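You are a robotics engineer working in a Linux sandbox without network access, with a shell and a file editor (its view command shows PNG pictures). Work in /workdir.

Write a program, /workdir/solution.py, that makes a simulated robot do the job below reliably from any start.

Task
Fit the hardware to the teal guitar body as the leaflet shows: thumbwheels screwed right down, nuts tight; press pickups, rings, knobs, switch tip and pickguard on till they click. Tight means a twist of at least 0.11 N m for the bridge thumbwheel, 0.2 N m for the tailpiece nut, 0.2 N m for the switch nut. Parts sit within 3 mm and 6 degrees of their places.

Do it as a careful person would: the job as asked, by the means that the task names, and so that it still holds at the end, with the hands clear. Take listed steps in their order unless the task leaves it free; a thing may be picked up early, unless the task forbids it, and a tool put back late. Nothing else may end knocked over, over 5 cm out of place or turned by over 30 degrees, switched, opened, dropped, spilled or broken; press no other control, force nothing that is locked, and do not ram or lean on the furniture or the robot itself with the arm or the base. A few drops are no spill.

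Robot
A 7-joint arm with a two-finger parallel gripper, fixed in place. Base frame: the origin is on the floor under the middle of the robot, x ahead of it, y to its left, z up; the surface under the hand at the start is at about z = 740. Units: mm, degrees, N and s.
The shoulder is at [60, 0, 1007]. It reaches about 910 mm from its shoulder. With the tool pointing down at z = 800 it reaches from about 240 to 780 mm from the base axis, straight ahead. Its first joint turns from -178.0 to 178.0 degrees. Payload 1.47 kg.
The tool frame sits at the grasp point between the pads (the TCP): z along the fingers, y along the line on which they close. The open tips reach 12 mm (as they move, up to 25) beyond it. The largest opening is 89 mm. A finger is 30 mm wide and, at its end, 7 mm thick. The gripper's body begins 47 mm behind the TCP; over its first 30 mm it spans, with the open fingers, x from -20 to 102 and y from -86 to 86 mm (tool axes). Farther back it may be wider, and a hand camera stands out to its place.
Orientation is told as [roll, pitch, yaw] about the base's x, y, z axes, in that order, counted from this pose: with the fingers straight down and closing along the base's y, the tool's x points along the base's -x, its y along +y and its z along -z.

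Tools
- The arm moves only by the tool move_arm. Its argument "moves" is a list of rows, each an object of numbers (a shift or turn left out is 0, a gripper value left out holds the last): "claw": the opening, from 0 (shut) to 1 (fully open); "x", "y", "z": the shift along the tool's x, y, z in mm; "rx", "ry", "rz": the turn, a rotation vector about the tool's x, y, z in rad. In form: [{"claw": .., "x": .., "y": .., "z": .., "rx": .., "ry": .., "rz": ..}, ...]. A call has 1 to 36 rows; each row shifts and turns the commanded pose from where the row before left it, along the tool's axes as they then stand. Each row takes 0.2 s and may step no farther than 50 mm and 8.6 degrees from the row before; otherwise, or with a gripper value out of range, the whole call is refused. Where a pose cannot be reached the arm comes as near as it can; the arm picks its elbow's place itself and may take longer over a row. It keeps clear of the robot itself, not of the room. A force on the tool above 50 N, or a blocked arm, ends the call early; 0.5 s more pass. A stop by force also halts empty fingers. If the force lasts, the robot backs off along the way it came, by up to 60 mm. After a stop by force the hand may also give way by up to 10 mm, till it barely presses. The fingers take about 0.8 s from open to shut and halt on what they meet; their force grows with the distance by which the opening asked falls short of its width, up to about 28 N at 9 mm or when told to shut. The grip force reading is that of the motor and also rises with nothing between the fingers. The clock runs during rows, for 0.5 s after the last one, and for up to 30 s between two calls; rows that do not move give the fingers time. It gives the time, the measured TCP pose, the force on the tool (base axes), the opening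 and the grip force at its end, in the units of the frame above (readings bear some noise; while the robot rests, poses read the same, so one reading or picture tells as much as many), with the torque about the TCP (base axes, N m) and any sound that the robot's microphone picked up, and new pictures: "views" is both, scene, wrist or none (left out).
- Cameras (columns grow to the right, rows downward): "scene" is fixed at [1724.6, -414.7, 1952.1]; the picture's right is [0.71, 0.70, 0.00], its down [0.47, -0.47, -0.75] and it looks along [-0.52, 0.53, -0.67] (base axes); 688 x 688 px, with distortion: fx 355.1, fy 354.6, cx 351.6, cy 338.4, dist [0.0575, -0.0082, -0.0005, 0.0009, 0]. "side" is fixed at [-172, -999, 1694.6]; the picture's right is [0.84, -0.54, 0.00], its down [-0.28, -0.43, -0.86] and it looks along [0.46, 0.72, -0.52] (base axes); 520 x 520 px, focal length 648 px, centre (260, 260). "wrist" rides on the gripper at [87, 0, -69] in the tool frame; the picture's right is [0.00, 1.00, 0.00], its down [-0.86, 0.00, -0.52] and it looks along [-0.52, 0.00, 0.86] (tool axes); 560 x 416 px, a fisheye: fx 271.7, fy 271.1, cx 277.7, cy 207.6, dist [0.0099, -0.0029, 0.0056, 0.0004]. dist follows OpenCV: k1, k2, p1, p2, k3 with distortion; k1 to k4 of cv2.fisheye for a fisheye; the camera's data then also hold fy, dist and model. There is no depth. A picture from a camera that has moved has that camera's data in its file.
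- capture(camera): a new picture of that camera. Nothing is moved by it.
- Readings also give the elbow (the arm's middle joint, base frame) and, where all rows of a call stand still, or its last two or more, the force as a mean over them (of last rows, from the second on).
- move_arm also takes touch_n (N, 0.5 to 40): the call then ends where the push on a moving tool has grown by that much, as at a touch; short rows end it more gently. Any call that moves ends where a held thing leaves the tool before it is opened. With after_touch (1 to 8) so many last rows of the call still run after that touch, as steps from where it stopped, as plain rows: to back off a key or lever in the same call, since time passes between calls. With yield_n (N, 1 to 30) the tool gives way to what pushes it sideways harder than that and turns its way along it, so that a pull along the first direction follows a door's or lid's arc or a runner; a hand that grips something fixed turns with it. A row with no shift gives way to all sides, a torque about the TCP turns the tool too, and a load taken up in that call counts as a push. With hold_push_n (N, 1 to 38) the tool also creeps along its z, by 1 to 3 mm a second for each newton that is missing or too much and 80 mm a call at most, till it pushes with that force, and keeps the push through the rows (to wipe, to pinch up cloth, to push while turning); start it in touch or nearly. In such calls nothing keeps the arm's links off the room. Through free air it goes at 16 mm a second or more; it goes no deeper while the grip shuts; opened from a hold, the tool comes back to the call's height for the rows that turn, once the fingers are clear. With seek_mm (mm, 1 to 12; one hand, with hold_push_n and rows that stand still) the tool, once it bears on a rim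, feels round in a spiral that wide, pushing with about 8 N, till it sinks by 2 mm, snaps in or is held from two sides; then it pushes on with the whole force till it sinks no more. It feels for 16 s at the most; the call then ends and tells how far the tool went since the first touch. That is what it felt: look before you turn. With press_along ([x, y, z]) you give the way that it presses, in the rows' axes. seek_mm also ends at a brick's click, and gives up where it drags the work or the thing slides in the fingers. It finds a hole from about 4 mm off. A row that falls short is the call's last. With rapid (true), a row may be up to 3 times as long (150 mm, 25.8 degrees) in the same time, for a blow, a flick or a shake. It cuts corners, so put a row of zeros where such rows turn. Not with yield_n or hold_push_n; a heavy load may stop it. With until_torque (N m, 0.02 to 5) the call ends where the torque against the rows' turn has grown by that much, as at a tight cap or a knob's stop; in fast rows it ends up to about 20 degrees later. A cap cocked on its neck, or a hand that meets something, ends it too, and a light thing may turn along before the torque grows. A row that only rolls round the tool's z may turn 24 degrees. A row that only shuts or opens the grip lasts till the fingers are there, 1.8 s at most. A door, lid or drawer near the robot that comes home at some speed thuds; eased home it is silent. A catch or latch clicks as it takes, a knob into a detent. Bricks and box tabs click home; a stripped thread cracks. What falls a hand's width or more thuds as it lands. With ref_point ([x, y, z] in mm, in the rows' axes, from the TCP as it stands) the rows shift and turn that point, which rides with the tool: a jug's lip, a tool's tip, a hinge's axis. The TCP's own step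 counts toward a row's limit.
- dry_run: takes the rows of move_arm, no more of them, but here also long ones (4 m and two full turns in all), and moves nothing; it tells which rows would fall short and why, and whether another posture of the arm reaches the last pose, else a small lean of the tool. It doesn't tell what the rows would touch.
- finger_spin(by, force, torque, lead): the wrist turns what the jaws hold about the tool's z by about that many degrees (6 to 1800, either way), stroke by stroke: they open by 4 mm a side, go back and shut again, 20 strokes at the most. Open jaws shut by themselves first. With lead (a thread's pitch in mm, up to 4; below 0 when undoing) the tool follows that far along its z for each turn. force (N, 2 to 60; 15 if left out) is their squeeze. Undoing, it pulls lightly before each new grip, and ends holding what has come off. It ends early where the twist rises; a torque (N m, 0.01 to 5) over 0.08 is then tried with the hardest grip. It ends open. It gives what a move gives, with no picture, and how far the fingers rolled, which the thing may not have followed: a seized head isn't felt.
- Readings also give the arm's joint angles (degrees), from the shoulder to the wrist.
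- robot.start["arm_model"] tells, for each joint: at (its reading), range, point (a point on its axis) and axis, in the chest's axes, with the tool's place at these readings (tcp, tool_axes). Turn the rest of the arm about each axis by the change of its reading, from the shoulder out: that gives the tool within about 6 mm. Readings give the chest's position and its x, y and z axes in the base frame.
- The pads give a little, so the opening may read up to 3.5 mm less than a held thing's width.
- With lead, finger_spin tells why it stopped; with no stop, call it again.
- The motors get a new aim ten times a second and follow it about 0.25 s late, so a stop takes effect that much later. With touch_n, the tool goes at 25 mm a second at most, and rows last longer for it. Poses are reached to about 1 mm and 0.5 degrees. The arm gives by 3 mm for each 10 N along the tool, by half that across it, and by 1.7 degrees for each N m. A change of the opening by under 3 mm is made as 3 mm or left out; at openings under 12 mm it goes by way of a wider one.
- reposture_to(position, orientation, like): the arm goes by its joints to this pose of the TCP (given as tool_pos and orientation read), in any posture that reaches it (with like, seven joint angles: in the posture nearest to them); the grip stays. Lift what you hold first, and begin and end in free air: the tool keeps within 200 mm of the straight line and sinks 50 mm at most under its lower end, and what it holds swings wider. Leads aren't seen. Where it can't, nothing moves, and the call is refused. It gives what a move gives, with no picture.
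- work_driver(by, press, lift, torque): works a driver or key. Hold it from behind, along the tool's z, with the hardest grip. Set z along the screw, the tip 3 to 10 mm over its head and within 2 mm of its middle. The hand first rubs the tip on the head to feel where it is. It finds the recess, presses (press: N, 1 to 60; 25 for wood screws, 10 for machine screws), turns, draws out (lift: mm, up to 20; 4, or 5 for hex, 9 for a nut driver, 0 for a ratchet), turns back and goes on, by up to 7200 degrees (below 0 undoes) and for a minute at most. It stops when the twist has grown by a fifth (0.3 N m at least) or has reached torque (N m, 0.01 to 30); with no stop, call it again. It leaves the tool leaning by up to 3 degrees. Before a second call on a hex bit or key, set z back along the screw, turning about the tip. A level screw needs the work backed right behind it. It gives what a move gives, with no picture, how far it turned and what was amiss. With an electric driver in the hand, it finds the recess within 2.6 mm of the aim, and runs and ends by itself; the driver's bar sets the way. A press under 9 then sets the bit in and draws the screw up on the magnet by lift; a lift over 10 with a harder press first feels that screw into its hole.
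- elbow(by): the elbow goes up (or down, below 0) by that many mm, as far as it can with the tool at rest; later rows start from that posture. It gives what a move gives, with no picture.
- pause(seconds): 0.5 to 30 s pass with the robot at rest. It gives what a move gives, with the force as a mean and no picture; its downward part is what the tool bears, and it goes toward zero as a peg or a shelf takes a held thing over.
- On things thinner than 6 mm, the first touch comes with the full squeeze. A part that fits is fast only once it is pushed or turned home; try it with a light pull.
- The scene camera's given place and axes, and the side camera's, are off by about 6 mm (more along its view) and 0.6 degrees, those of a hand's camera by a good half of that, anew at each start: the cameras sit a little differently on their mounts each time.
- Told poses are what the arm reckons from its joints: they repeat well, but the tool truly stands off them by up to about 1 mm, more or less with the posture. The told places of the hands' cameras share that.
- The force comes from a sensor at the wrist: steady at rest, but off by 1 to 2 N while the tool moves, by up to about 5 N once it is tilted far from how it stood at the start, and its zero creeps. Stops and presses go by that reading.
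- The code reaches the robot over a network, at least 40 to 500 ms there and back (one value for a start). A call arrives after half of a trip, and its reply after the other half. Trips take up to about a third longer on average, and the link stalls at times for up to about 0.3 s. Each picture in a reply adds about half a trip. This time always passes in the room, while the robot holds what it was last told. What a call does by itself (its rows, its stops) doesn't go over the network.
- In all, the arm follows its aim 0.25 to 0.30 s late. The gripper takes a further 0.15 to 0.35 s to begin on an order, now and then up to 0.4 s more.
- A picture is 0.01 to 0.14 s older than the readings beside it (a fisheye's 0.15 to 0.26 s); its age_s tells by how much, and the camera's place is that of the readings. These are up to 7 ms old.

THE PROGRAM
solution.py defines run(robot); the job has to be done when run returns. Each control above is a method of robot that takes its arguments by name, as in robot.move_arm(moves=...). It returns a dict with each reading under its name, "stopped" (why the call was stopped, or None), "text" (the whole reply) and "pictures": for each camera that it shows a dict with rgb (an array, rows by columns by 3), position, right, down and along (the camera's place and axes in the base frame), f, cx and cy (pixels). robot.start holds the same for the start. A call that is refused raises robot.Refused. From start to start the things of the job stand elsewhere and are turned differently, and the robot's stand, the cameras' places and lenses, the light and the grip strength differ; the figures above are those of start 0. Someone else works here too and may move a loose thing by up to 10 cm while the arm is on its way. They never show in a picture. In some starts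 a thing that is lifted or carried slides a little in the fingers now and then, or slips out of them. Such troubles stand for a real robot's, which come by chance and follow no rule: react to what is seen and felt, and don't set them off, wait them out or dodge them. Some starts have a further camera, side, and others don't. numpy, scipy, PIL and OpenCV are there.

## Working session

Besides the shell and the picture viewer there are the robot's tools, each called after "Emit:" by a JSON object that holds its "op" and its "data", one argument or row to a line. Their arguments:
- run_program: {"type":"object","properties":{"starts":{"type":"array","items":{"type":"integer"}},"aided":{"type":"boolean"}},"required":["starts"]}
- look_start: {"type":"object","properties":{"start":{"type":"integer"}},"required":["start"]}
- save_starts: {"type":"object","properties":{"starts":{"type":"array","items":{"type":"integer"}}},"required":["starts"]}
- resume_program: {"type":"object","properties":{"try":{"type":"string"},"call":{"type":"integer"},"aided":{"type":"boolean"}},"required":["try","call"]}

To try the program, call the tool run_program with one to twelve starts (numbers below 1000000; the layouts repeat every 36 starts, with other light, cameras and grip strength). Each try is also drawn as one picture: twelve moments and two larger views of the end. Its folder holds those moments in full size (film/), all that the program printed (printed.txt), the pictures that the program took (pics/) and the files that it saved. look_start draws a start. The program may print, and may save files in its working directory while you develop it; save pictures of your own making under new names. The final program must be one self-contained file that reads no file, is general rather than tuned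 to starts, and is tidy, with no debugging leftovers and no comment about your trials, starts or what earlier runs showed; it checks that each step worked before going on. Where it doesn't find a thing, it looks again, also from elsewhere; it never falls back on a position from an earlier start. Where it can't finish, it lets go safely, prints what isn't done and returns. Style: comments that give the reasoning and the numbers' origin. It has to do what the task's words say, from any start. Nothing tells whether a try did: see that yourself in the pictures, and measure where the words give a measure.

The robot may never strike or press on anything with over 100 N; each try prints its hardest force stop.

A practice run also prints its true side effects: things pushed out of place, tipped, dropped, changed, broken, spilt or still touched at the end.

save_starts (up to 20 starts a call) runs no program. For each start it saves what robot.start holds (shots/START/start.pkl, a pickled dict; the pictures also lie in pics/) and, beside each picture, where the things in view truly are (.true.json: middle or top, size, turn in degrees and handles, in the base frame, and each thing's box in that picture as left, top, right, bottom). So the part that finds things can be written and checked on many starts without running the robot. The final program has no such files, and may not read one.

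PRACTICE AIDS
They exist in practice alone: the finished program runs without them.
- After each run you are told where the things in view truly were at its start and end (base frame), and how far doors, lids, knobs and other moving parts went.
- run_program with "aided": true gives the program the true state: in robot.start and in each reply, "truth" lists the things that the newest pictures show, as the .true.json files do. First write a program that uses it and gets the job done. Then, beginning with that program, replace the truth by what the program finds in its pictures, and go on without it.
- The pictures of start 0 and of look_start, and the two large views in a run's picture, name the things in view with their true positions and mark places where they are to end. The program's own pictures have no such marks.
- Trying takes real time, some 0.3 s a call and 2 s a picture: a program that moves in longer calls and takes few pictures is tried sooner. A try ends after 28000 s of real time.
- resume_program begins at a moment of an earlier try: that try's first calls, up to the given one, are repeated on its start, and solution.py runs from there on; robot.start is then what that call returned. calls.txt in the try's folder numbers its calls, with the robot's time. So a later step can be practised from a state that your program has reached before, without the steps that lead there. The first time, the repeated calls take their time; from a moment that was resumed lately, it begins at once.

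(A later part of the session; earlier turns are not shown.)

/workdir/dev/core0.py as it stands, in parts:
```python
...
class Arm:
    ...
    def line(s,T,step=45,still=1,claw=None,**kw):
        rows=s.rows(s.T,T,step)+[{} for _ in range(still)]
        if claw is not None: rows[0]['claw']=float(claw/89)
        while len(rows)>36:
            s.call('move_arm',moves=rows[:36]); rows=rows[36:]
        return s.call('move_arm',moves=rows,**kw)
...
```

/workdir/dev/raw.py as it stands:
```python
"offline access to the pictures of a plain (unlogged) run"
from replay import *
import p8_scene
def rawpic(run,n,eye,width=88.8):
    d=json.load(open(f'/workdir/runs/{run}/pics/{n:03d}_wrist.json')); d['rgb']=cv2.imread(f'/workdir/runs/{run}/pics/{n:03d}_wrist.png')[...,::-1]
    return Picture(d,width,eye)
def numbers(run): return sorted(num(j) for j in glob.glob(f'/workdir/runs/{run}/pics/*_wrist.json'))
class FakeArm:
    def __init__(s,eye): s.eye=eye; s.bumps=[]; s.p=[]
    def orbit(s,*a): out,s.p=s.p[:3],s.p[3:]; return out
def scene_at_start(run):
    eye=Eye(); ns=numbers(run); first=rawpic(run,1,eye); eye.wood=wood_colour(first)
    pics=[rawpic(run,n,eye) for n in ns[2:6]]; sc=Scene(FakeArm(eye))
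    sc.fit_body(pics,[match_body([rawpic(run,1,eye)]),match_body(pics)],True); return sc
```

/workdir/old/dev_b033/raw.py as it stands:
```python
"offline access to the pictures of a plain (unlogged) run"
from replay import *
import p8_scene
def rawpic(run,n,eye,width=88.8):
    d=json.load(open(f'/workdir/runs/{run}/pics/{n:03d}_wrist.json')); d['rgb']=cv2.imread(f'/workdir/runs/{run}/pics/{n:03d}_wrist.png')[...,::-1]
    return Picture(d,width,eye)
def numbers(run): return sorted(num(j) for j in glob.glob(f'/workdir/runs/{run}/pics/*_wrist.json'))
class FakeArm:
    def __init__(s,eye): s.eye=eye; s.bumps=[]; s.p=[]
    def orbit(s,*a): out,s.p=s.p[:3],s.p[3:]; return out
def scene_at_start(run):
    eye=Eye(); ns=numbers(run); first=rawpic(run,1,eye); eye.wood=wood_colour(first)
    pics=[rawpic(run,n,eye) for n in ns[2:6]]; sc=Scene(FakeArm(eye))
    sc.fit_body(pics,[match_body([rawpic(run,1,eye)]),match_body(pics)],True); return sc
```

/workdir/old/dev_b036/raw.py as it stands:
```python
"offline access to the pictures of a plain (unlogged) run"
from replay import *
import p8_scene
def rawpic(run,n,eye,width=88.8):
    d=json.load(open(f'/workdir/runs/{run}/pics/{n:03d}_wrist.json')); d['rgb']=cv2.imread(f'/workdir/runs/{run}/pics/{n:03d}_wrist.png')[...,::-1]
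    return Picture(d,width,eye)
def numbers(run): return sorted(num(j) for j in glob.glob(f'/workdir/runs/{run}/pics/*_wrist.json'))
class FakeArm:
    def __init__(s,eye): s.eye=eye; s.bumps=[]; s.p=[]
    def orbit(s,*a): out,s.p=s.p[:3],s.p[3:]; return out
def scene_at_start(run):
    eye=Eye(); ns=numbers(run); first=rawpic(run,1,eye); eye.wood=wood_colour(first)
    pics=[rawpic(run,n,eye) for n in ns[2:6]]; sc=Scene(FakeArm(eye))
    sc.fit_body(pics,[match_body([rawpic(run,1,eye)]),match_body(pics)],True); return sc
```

View /workdir/v/s.png

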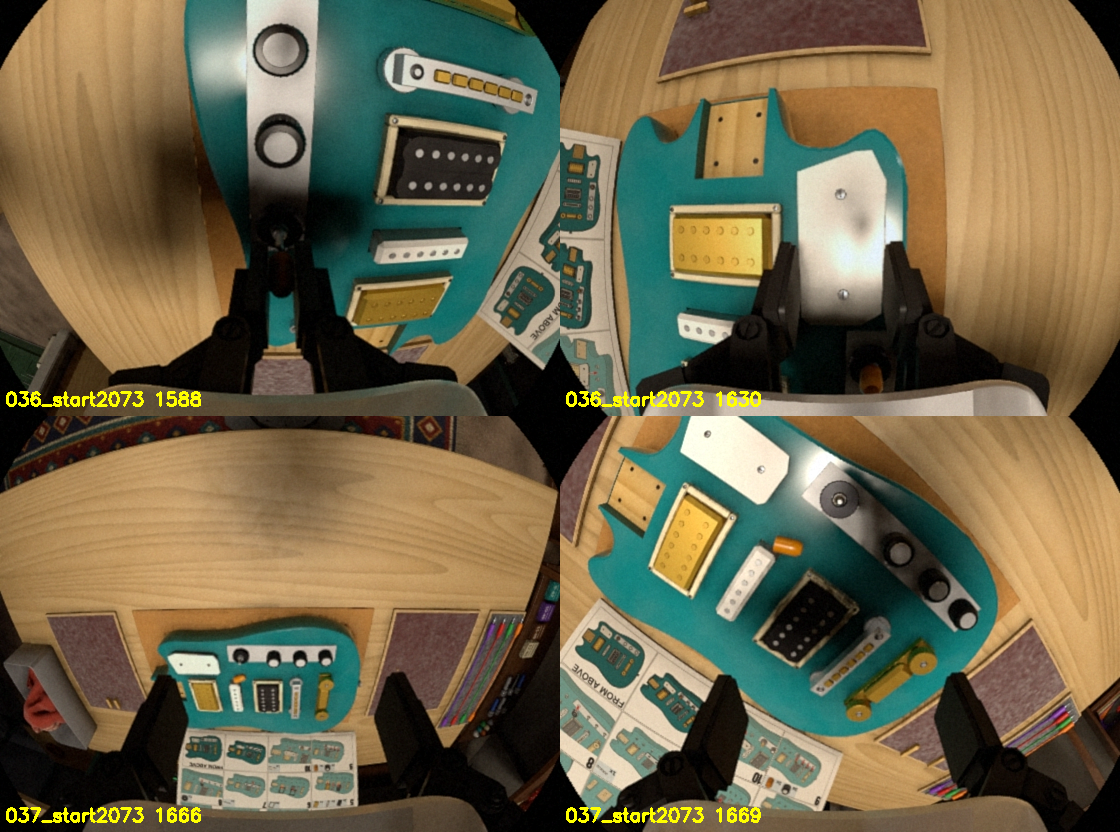

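```bash
cd /workdir; python - <<'E'
import cv2,numpy as np,glob,os
T=[];W=[]
for r in sorted(glob.glob('runs/036_*')):
    im=cv2.imread(sorted(glob.glob(r+'/film/*'))[-1]).astype(int)
    b,g,rr=im[...,0],im[...,1],im[...,2]
    m=((g>rr+25)&(b>rr+10)).astype(np.uint8); m=cv2.morphologyEx(m,cv2.MORPH_CLOSE,np.ones((9,9)))
    n,l,st,c=cv2.connectedComponentsWithStats(m)
    k=max(range(1,n),key=lambda k:st[k,4]*(c[k,1]>120)); x,y=st[k,0]+st[k,2]/2,st[k,1]+st[k,3]/2
    z=4.2; M=np.array([[z,0,200-z*x],[0,z,190-z*y]])
    t=cv2.warpAffine(im.astype(np.uint8),M,(400,380),flags=cv2.INTER_CUBIC); cv2.putText(t,r[-4:],(5,20),0,0.6,(0,255,255),2); T.append(t)
cv2.imwrite('v/s.png',np.vstack([np.hstack(T[i:i+4]) for i in range(0,12,4)]))
E
```

```text
(no output)
```

View /workdir/v/s.png

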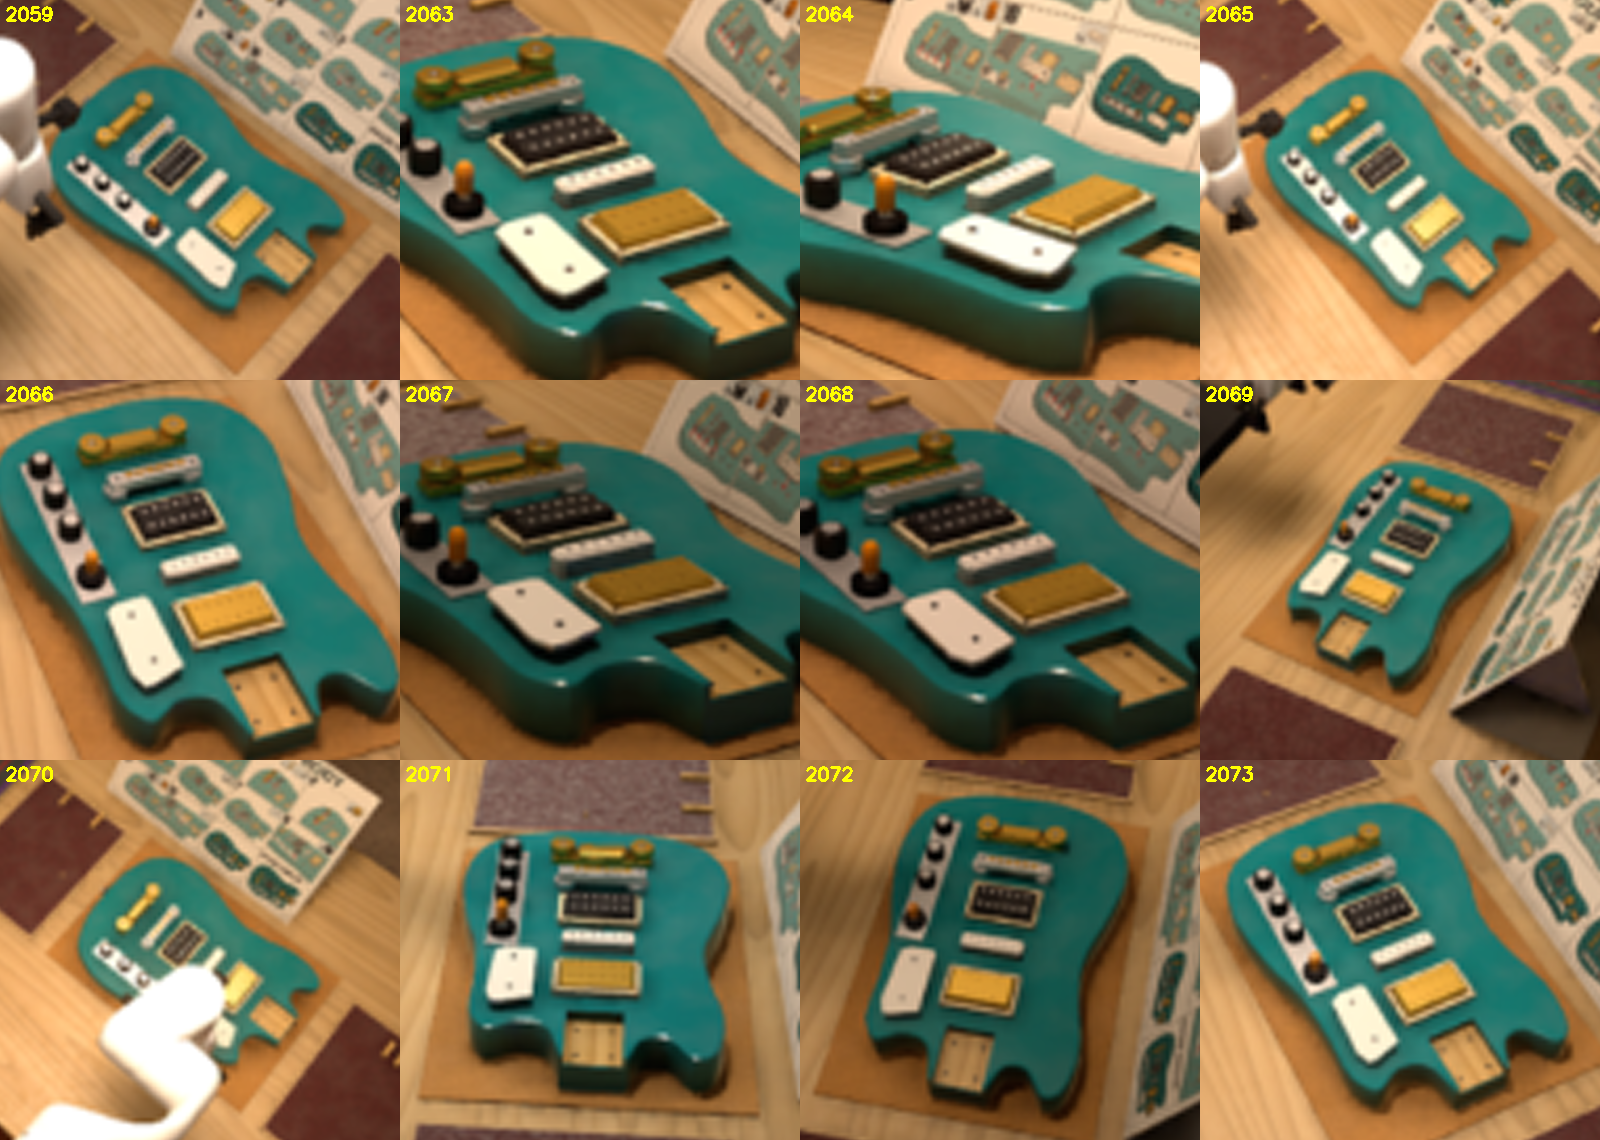

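```bash
cd /workdir; python - <<'E'
import cv2,numpy as np,glob,os
T=[]
for s in (2067,2068,2070):
    r=f'runs/036_start{s}'
    im=cv2.imread(sorted(glob.glob(r+'/film/*'))[-1]); T.append(im)
r='runs/036_start2070'
ns=sorted(int(os.path.basename(f).split('_')[0]) for f in glob.glob(r+'/pics/*_wrist.png')); print(ns[-12:])
w=cv2.imread(f'{r}/pics/{ns[-1]}_wrist.png'); T.append(cv2.resize(w,(640,400)))
top=np.vstack([np.hstack(T[:2]),np.hstack(T[2:])])
f=cv2.imread(r+'/film.png')[600:1000]
cv2.imwrite('v/s.png',np.vstack([top,f]))
E
tail -32 runs/036_start2070/calls.txt | awk '{printf "%s:%s:%s ", $1,$2,substr($4,1,6)}'
```

```text
[1250, 1260, 1279, 1282, 1284, 1290, 1301, 1314, 1316, 1318, 1324, 1335]
1269:2847.7:move_a 1270:2849.8:move_a 1271:2851.9:move_a 1272:2853.2:move_a 1273:2855.8:repost 1274:2857.0:move_a 1275:2859.2:move_a 1276:2859.4:captur 1277:2861.9:move_a 1278:2863.3:move_a 1279:2864.7:move_a 1280:2866.1:move_a 1281:2868.6:move_a 1282:2869.8:move_a 1283:2887.4:move_a 1284:2889.8:move_a 1285:2891.6:move_a 1286:2892.6:move_a 1287:2895.7:repost 1288:2896.9:move_a 1289:2898.9:move_a 1290:2901.3:move_a 1291:2902.7:move_a 1292:2904.1:move_a 1293:2905.5:move_a 1294:2908.6:move_a 1295:2909.9:move_a 1296:2911.9:move_a 1297:2913.7:move_a 1298:2915.5:move_a 1299:2917.2:repost 1300:2919.8:move_a 
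```

View /workdir/v/s.png

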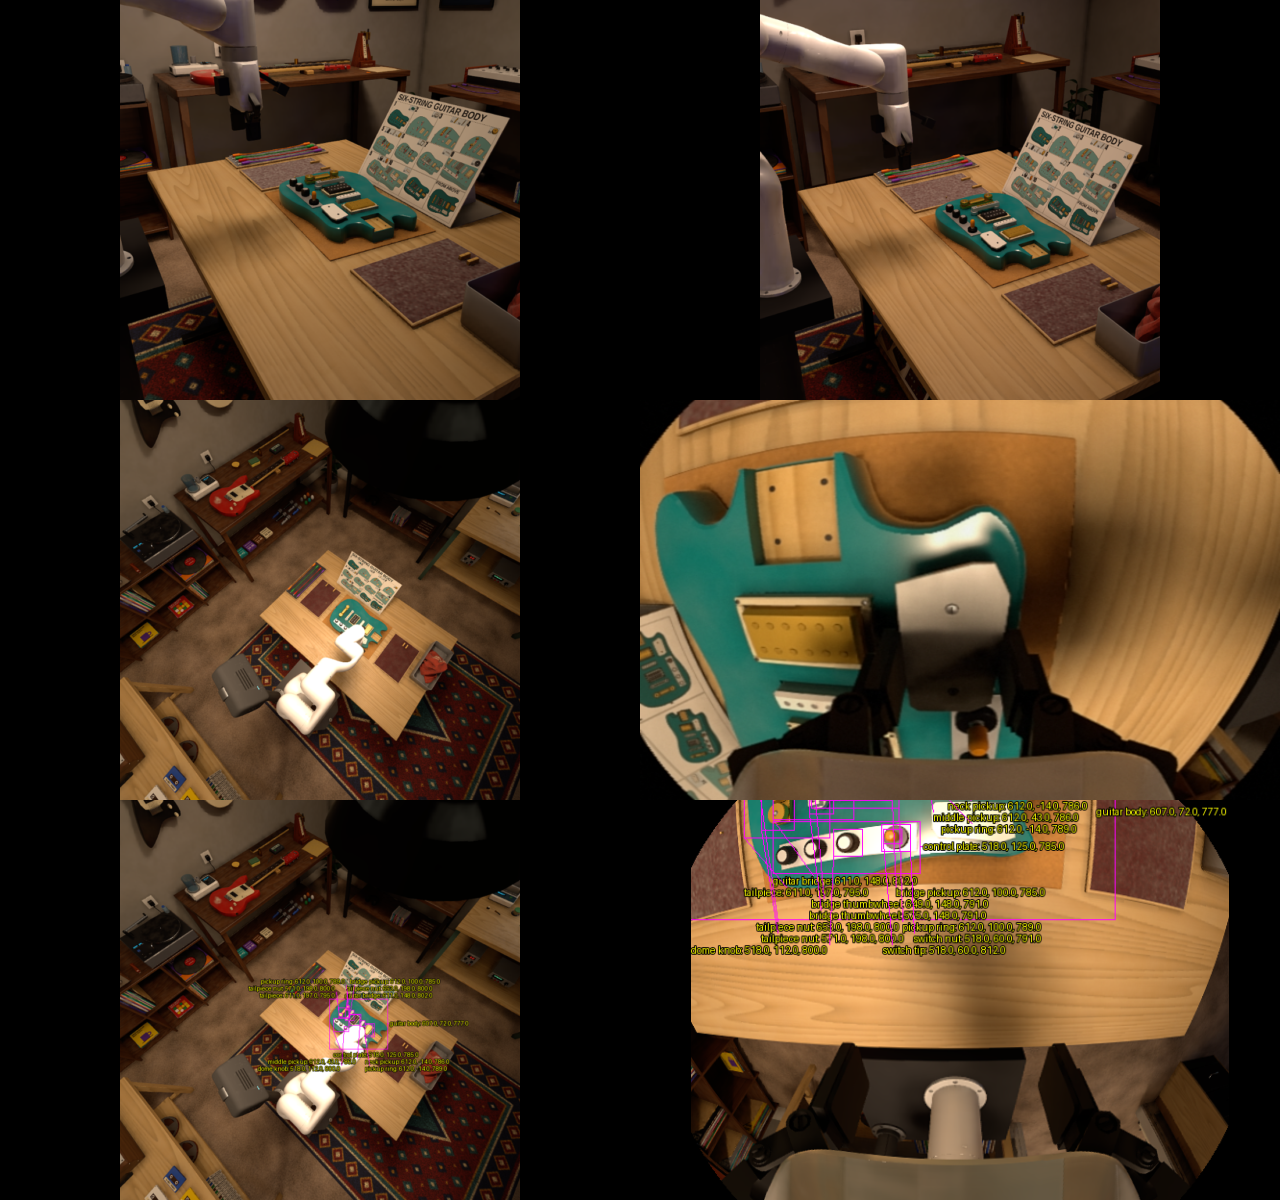

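```bash
cd /workdir; python - <<'E'
import cv2,numpy as np,glob,os
T=[]
for r in ('036_start2070','033_start2045','033_start2047'):
    f=cv2.imread(f'runs/{r}/film.png')[600:690,850:1090]; t=cv2.resize(f,None,fx=4,fy=4,interpolation=cv2.INTER_CUBIC); cv2.putText(t,r,(5,350),0,0.7,(0,0,255),2)
    im=cv2.imread(sorted(glob.glob(f'runs/{r}/film/*'))[-1]); 
    b,g,rr=[im[...,k].astype(int) for k in range(3)]
    m=((g>rr+25)&(b>rr+10)).astype(np.uint8); m=cv2.morphologyEx(m,cv2.MORPH_CLOSE,np.ones((9,9)))
    n,l,st,c=cv2.connectedComponentsWithStats(m); k=max(range(1,n),key=lambda k:st[k,4]*(c[k,1]>120)); x,y=st[k,0]+st[k,2]/2,st[k,1]+st[k,3]/2
    z=5; u=cv2.warpAffine(im,np.array([[z,0,200-z*x],[0,z,170-z*y]]),(400,360),flags=cv2.INTER_CUBIC)
    T.append(np.hstack([t,u]))
cv2.imwrite('v/s.png',np.vstack(T))
for r in sorted(glob.glob('runs/03[346]_*')):
    L=[l.split() for l in open(r+'/calls.txt')]
    rep=[i for i,l in enumerate(L) if l[3]=='reposture_to']
    print(r[5:], rep[-1]-rep[-2], end=' | ')
E
```

```text
033_start2028 19 | 033_start2040 19 | 033_start2041 19 | 033_start2042 20 | 033_start2043 19 | 033_start2044 24 | 033_start2045 20 | 033_start2046 21 | 033_start2047 20 | 033_start2048 21 | 033_start2049 21 | 033_start2050 21 | 034_start2051 23 | 034_start2052 18 | 034_start2053 18 | 034_start2054 19 | 034_start2055 20 | 034_start2056 22 | 034_start2057 18 | 034_start2058 21 | 034_start2059 12 | 034_start2060 18 | 034_start2061 19 | 034_start2062 24 | 036_start2059 23 | 036_start2063 22 | 036_start2064 22 | 036_start2065 19 | 036_start2066 19 | 036_start2067 20 | 036_start2068 19 | 036_start2069 19 | 036_start2070 12 | 036_start2071 21 | 036_start2072 20 | 036_start2073 23 | 
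```

View /workdir/v/s.png

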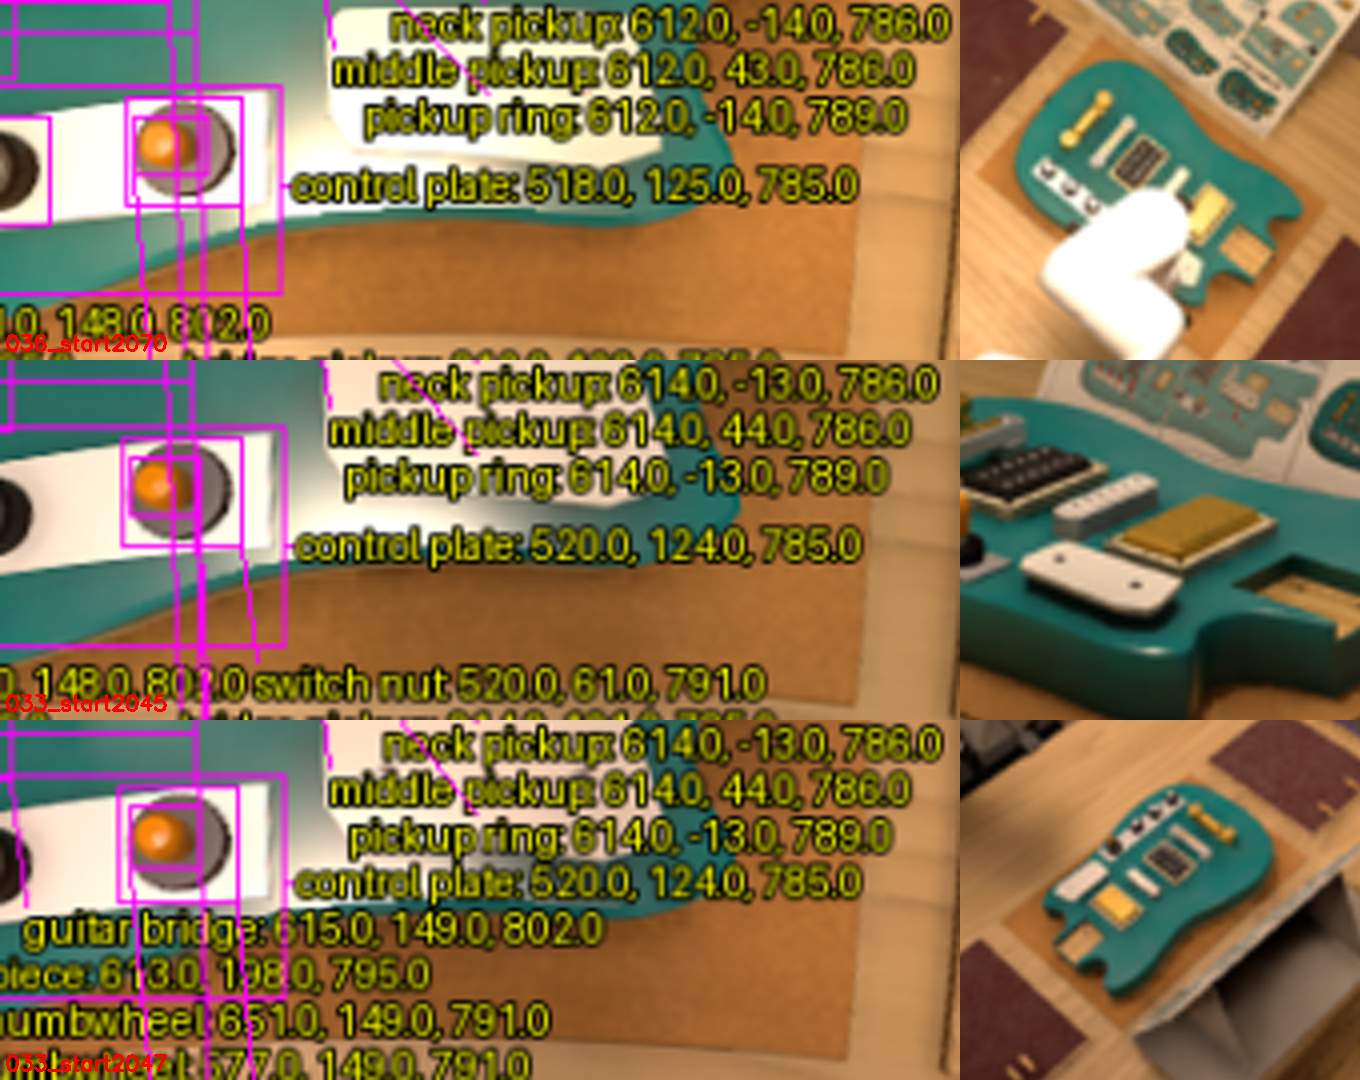

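```bash
cd /workdir; sed -n '/    def call(/,/    def lowest/p' solution.py; sed -n '1215,1300p' runs/036_start2070/calls.txt | awk '{printf "%s:%s:%s ", $1,$2,substr($4,1,6)}'; echo; echo; tail -42 runs/036_start2069/calls.txt | awk '{printf "%s:%s:%s ", $1,$2,substr($4,1,6)}'; cat runs/036_start2070/pics/1335_wrist.json | head -c 600
python - <<'E'
import cv2,numpy as np
T=[]
for n in (1279,1282,1290,1301,1314,1316,1318,1324,1335):
    im=cv2.imread(f'/workdir/runs/036_start2070/pics/{n}_wrist.png'); cv2.putText(im,f'{n}',(5,405),0,0.6,(0,255,255),2); T.append(im)
cv2.imwrite('/workdir/v/s.png',np.vstack([np.hstack(T[i:i+3]) for i in (0,3,6)]))
E
```

```text
    def call(self, name, **arguments):
        """Any call that moves. It listens for the clips, and raises Slip if the held part is gone."""
        try:
            self.last = getattr(self.robot, name)(**arguments)
        except self.robot.Refused as why:
            raise Refusal(f"{name} was refused: {why}") from why
        for line in self.last["text"].splitlines():
            for sound in re.findall("snap|click|pop", line) if line.startswith("heard") else ():
                self.clicked = sound != "pop"
        if self.held and (self.width < self.held / 2 or "left the tool" in str(self.last["stopped"])):
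            self.forget_load()
            raise Slip("the part slipped out of the fingers")
        return self.last

    def forget_load(self):
        self.held, self.load = 0.0, np.zeros((0, 3))

    def bumped(self, why):
        """Notes where empty fingers have met something, so that the next try goes another way."""
        if not self.held:
            self.bumps.append((fingertips(round(self.width)), self.T))
        return Trouble(why)

    def look(self):
        return Picture(self.robot.capture(camera="wrist")["pictures"]["wrist"], self.width, self.eye)

    def grip(self, width):
        self.call("move_arm", moves=[{"claw": float(np.clip(width / WIDEST, 0, 1))}, {}, {}, {}])

    def move(self, *targets, step=40.0, still=2, **options):
        """Straight lines through the targets, then still rows for the arm to catch up. Returns why it was stopped."""
        rows = [r for start, end in zip((self.T, *targets), targets) for r in rows_between(start, end, step)] + [{}] * still
        for first in range(0, len(rows), 36):
            if self.call("move_arm", moves=rows[first:first + 36], **options)["stopped"]:
                break
        return self.last["stopped"]

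    def shift(self, by, **options):
        return self.move(shifted(self.T, by), **options)

    def withdraw(self):
        """Draws the fingers back along their length, by as much as they can reach round a part."""
        self.move(self.T @ pose(-25 * Z), step=10)

    def settle(self, T):
        """Corrects the last millimetre: the readings are steadier than the moves."""
        for _ in range(3):
            if np.all(np.less(gap(T, self.T), (0.25, 0.3))):
                break
            self.move(T)

    def feel(self, T, step=5.0, force=3.0):
        """Goes to T unless something is in the way, and returns the distance that is left.

        The force wanders by 1 to 2 N on the move, so a stop counts only if it comes again at the same place.
        """
        for attempt in range(5):
            before = self.T
            if not self.move(T, step=step, touch_n=force) or (attempt and gap(before, self.T)[0] < 0.8):
                break
        return gap(T, self.T)[0]

    def lowest(self, T):
1215:2753.8:move_a 1216:2755.6:move_a 1217:2756.6:move_a 1218:2759.1:repost 1219:2760.5:move_a 1220:2761.9:move_a 1221:2762.2:captur 1222:2764.7:move_a 1223:2765.0:captur 1224:2767.5:move_a 1225:2767.8:captur 1226:2771.1:move_a 1227:2772.1:move_a 1228:2774.1:repost 1229:2775.3:move_a 1230:2778.7:move_a 1231:2778.9:captur 1232:2780.5:move_a 1233:2781.9:move_a 1234:2783.3:move_a 1235:2785.7:move_a 1236:2787.9:move_a 1237:2790.1:move_a 1238:2791.4:move_a 1239:2794.2:repost 1240:2795.4:move_a 1241:2797.6:move_a 1242:2797.9:captur 1243:2799.1:move_a 1244:2802.1:repost 1245:2803.3:move_a 1246:2807.2:move_a 1247:2809.1:move_a 1248:2810.5:move_a 1249:2812.5:move_a 1250:2814.3:move_a 1251:2816.1:move_a 1252:2817.3:move_a 1253:2819.5:repost 1254:2820.9:move_a 1255:2821.1:captur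 1256:2823.7:move_a 1257:2823.9:captur 1258:2826.4:move_a 1259:2826.7:captur 1260:2830.9:move_a 1261:2831.9:move_a 1262:2836.3:repost 1263:2837.5:move_a 1264:2840.7:move_a 1265:2840.9:captur 1266:2842.5:move_a 1267:2843.9:move_a 1268:2845.3:move_a 1269:2847.7:move_a 1270:2849.8:move_a 1271:2851.9:move_a 1272:2853.2:move_a 1273:2855.8:repost 1274:2857.0:move_a 1275:2859.2:move_a 1276:2859.4:captur 1277:2861.9:move_a 1278:2863.3:move_a 1279:2864.7:move_a 1280:2866.1:move_a 1281:2868.6:move_a 1282:2869.8:move_a 1283:2887.4:move_a 1284:2889.8:move_a 1285:2891.6:move_a 1286:2892.6:move_a 1287:2895.7:repost 1288:2896.9:move_a 1289:2898.9:move_a 1290:2901.3:move_a 1291:2902.7:move_a 1292:2904.1:move_a 1293:2905.5:move_a 1294:2908.6:move_a 1295:2909.9:move_a 1296:2911.9:move_a 1297:2913.7:move_a 1298:2915.5:move_a 1299:2917.2:repost 1300:2919.8:move_a 

1011:2371.5:captur 1012:2372.9:move_a 1013:2374.3:move_a 1014:2375.6:move_a 1015:2377.9:move_a 1016:2380.1:move_a 1017:2382.2:move_a 1018:2383.4:move_a 1019:2385.8:repost 1020:2387.0:move_a 1021:2389.1:move_a 1022:2389.3:captur 1023:2391.7:move_a 1024:2393.0:move_a 1025:2394.3:move_a 1026:2395.7:move_a 1027:2398.3:move_a 1028:2399.6:move_a 1029:2401.5:move_a 1030:2403.3:move_a 1031:2404.2:move_a 1032:2407.2:repost 1033:2408.3:move_a 1034:2410.2:move_a 1035:2412.4:move_a 1036:2413.7:move_a 1037:2415.1:move_a 1038:2416.4:move_a 1039:2419.2:move_a 1040:2420.3:move_a 1041:2421.6:move_a 1042:2423.0:move_a 1043:2424.3:move_a 1044:2425.6:move_a 1045:2426.9:move_a 1046:2428.3:move_a 1047:2429.6:move_a 1048:2431.5:move_a 1049:2433.2:move_a 1050:2434.2:move_a 1051:2435.8:repost 1052:2438.5:move_a {"position": [532.7, -84.9, 915.3], "right": [-1.0, 0.0068, 0.0031], "down": [0.0074, 0.9297, 0.3682], "along": [-0.0003, 0.3682, -0.9298], "f":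 271.7, "cx": 277.7, "cy": 207.6, "fy": 271.1, "dist": [0.0099, -0.0029, 0.0056, 0.0004], "model": "fisheye", "age_s": 0.245}
```

View /workdir/v/s.png

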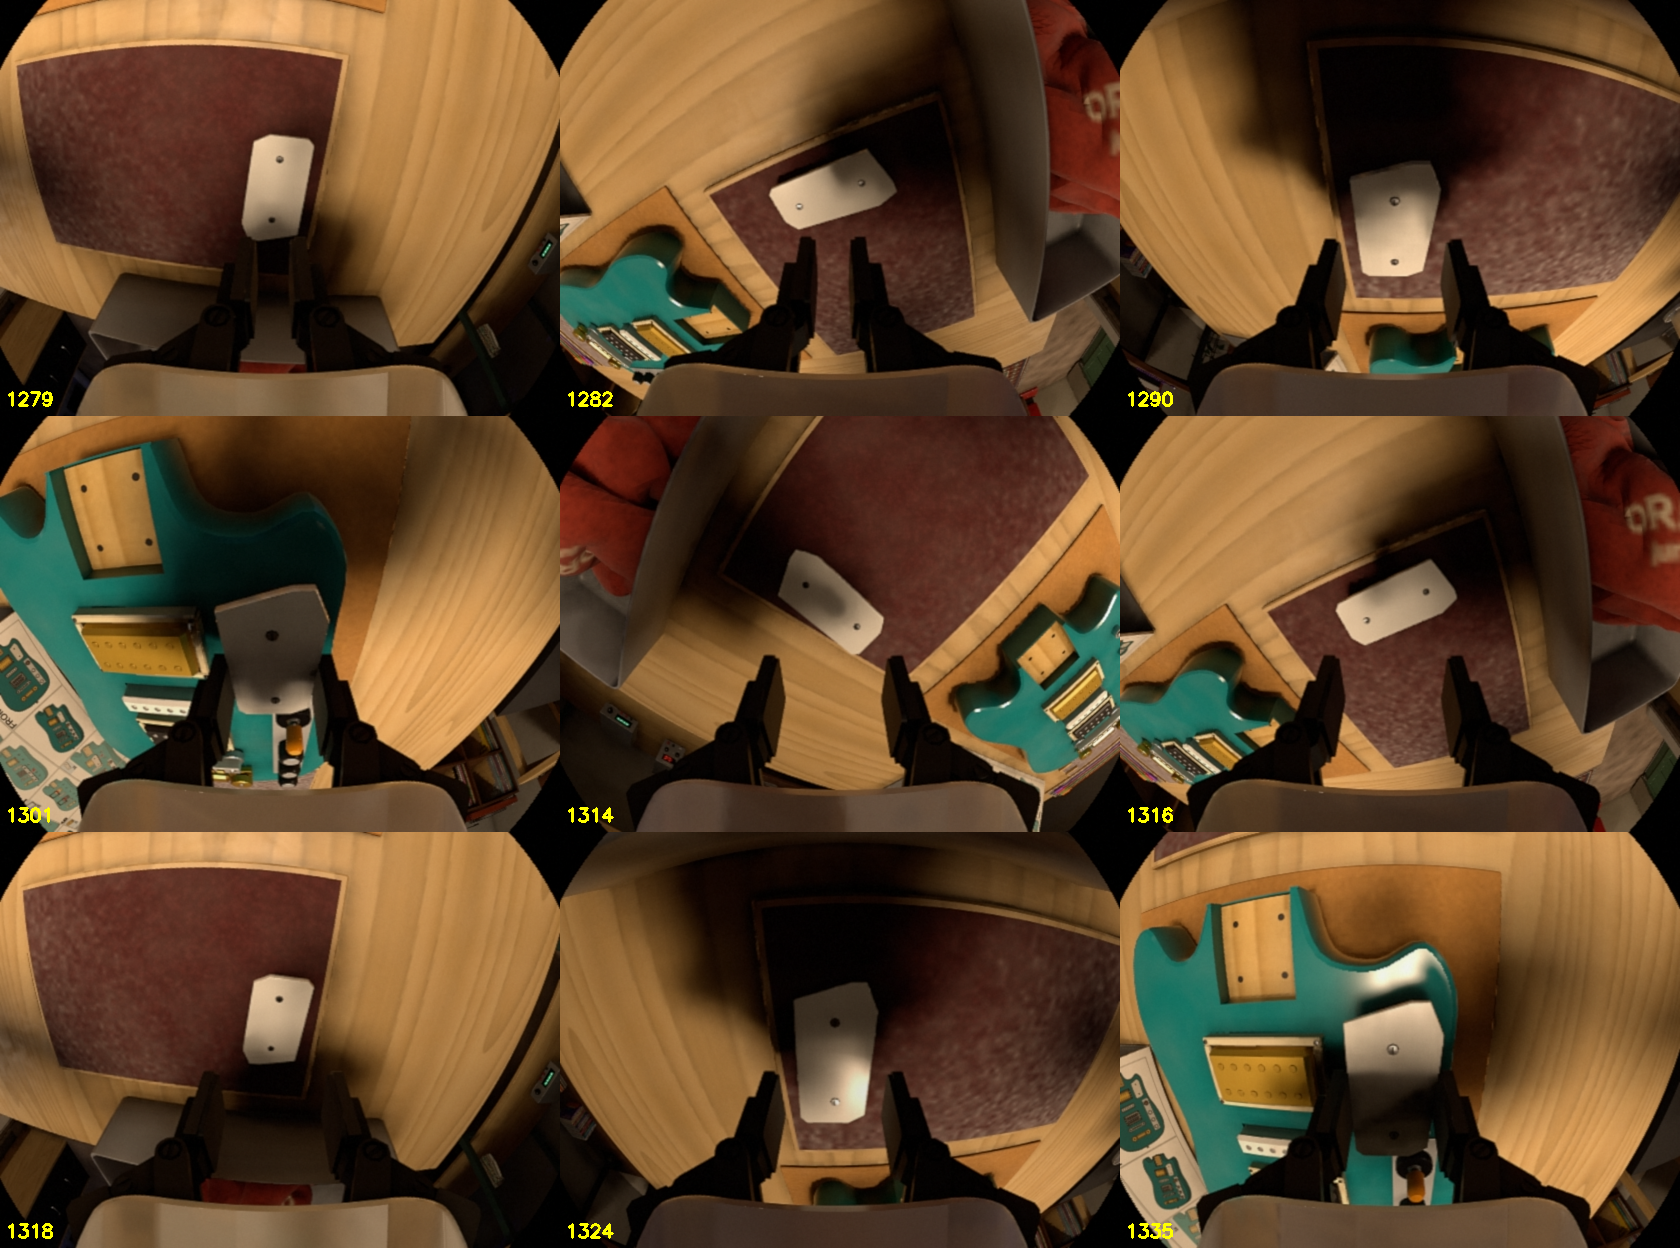

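```bash
cd /workdir/dev; cat > /tmp/a.py <<'E'
from raw import *
from scipy.optimize import least_squares
ims=[]
for run in ('036_start2070','033_start2045','033_start2047'):
    f=cv2.imread(f'/workdir/runs/{run}/film.png')[600:1000]
    ims.append(f)
ref=ims[0]
def prep(f):
    c=f[0:130,690:1230]; lab=((c[...,1]>150)&(c[...,2]>150)&(c[...,0]<90))|((c[...,0]>200)&(c[...,2]>200)&(c[...,1]<90))|(c.max(2)<25)
    return c,cv2.dilate(lab.astype(np.uint8),np.ones((3,3)))
out=[]
for f,name in zip(ims,('2070','2045','2047')):
    c,m=prep(f); t=cv2.resize(c[0:70,150:380],None,fx=6,fy=6,interpolation=cv2.INTER_LANCZOS4)
    for x in range(0,1380,60): cv2.line(t,(x,410),(x,420),(0,0,255),1)
    for y in range(0,420,60): cv2.line(t,(0,y),(10,y),(0,0,255),1)
    cv2.putText(t,name,(15,400),0,0.8,(0,0,255),2); out.append(t)
cv2.imwrite('/workdir/v/s.png',np.vstack(out))
E
python - < /tmp/a.py; cat lg.sh; f=../runs/031_start1011/printed.txt; wc $f; tail -32 $f | cut -c1-220
```

```text
#!/bin/bash
# lg.sh run from to : compact log between call numbers
awk -v a=${2:-0} -v b=${3:-99999} '/^#/{n=substr($1,2)+0} n>=a&&n<=b' /workdir/runs/$1/log.txt | grep -vE '^    |trying again| spin |follow \(-?0\.. -?0\.. .* 0\.[5-9]' | sed 's/-0\.0 /0 /g; s/ 0\.0 / 0 /g' | cut -c1-${W:-210}
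0 0 0 ../runs/031_start1011/printed.txt
```

View /workdir/v/s.png

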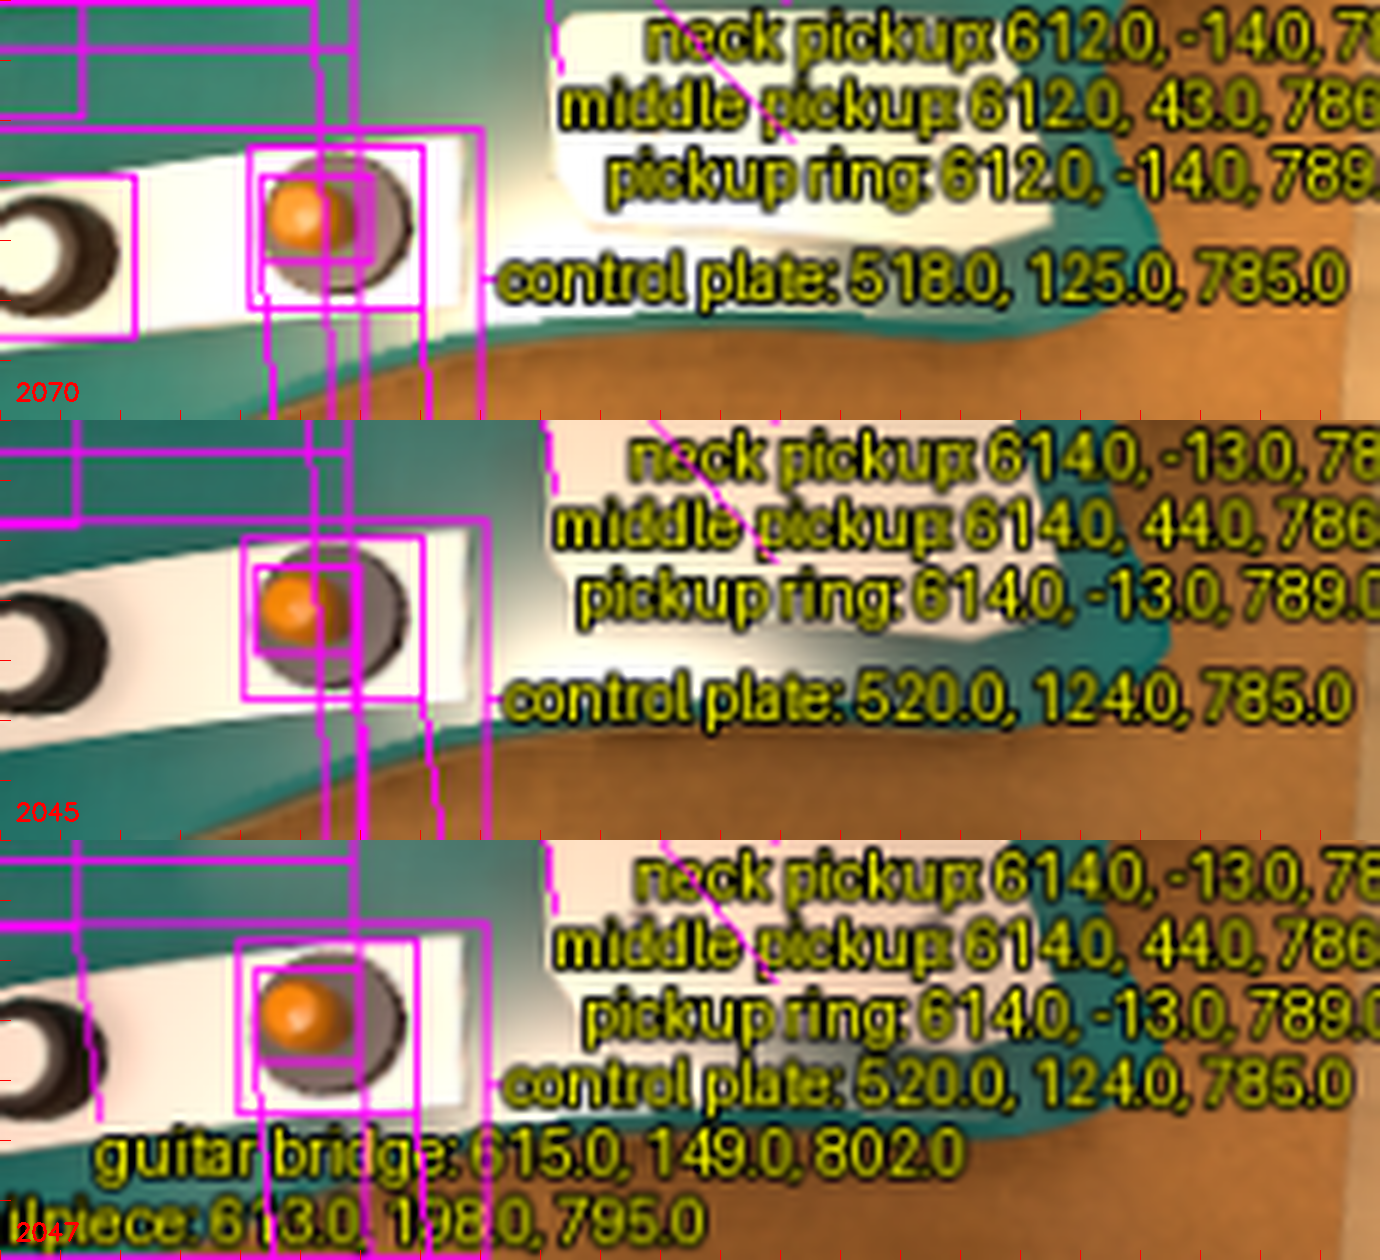

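```bash
cd /workdir; f=runs/031_start1011/log.txt; tail -34 $f | cut -c1-200; echo ....; cat runs/0{2,3}*/log.txt 2>/dev/null | grep -o "heard[^']*" | sed 's/[0-9.]\+/N/g' | cut -c1-90 | sort | uniq -c | sort -rn | head -20
```

```text
#1037 t2509 follow (-0.1 0.5 -0.0 0.0 -0.0 -0.1) 0.54
#1043 t2519 touch (-94.0 37.6 7.7 -0.0 0.5 -0.3) [-1.7 0.1 2.4]
#1048 t2526 move_arm p=[563.8 56.7 816.5] F=[-7.8 -0.1 15.5] w=21.6 heard: snap
#1048 t2526 push [-0.3 -0.1 -1.4] [-5.8 -0.3 13.1] True
#1051 t2532 ===== switch tip real 4665 cpu 98 MB 292
#1060 t2543 close switch tip (653.6 321.0 754.8 87.6 2.8 -90.0) 0.67 0.89 known 0.58 0.85
#1060 t2543 plan switch tip 5.14 3.01 8 (623.8 321.0 774.9 -180.0 -57.6 0.1) (399.1 18.8 770.6 180.0 30.0 92.8)
#1066 t2557 still (0.2 -0.1 0.4 0.2 -0.3 -0.1) 0.72
#1071 t2565 down 0.70 3.95 [0.4 0.3 -0.5]
#1072 t2567 gripped 11.90
#1074 reposture_to REFUSED it found no way there; nothing moved
#1092 t2601 close switch tip (398.2 -1.2 740.2 -2.3 1.7 2.3) 0.52 0.98 known 0.51 0.98
#1092 t2601 plan switch tip 0.42 15.00 8 (398.5 -0.8 766.1 -180.0 0.0 92.3) (566.0 3.9 827.9 -179.8 0.1 92.0)
#1098 t2614 still (0.8 0.2 0.1 -0.4 0.1 0.0) 0.63
#1102 t2621 down 0.39 14.63 [0.5 -0.1 -1.0]
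#1103 t2623 gripped 11.90
#1108 t2629 hand switch tip (0.0 0.7 -0.0 0.0 0.0 -0.0) 0.59 (0.0 1.5 0.8 -0.6 0.0 0.0) 0.59 TRUTH [0.2 0.9 -0.2] 0
#1108 t2629 follow (-0.1 0.4 -0.0 0.0 -0.0 0.1) 0.62
#1114 t2639 touch (-93.8 -14.4 23.4 0.3 -0.1 -0.2) [0.1 2.2 0.2]
#1119 t2646 move_arm p=[565.6 4.7 827.7] F=[-1.3 1.6 4.9] w=11.9 heard: snap
#1119 t2646 push [0.0 0.1 -6.4] [-1.4 -0.6 4.5] True
#1122 t2652 ===== pickguard real 4821 cpu 101 MB 292
#1132 t2667 close pickguard (752.2 -326.7 760.3 2.0 0.3 90.3) 0.69 1.00 known 0.68 0.99
#1132 t2667 plan pickguard 1.93 9.90 8 (752.1 -317.3 778.0 -180.0 -25.0 -89.7) (583.2 -63.8 812.9 179.8 -25.0 -87.9)
#1138 t2680 still (0.2 -0.1 0.4 -0.0 1.0 -0.2) 0.86
#1142 t2687 down 0.65 9.77 [0.0 0.3 -1.0]
#1143 t2689 gripped 41.80
#1149 t2698 hand pickguard (0.5 -0.2 -0.6 -0.1 0.2 -0.1) 0.75 (0.6 -0.2 -0.7 -0.1 0.3 -0.1) 0.76 TRUTH
#1149 t2698 follow (-0.2 0.8 0.0 -0.0 -0.0 0.5) 0.65
#1154 t2707 touch (-78.7 -92.9 10.6 0.1 -0.4 89.9) [0.2 0.2 -1.0]
#1175 t2740 move_arm p=[584.1 -72.8 820.5] F=[-6.2 1.7 24.7] w=0.0 heard: snap
#1175 t2740 push [-0.2 0.0 -1.1] [-5.8 1.2 25.2] True
All the hardware is fitted.
#1180 t2749 ===== end real 4956 cpu 103 MB 292
....
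    428 heard: snap
     29 heard: thud
     19 heard: pop
     11 heard: thud | stopped: the held thing left the tool
      4 heard: snap | stopped in row N: the held thing left the tool
      3 heard: snap, pop
      3 heard: snap | stopped in row N: it sank and bears again, or is held from two sides
      1 heard: thud | stopped in row N: the held thing left the tool
      1 heard: pop, snap
      1 heard: pop | stopped in row N: the held thing left the tool
```

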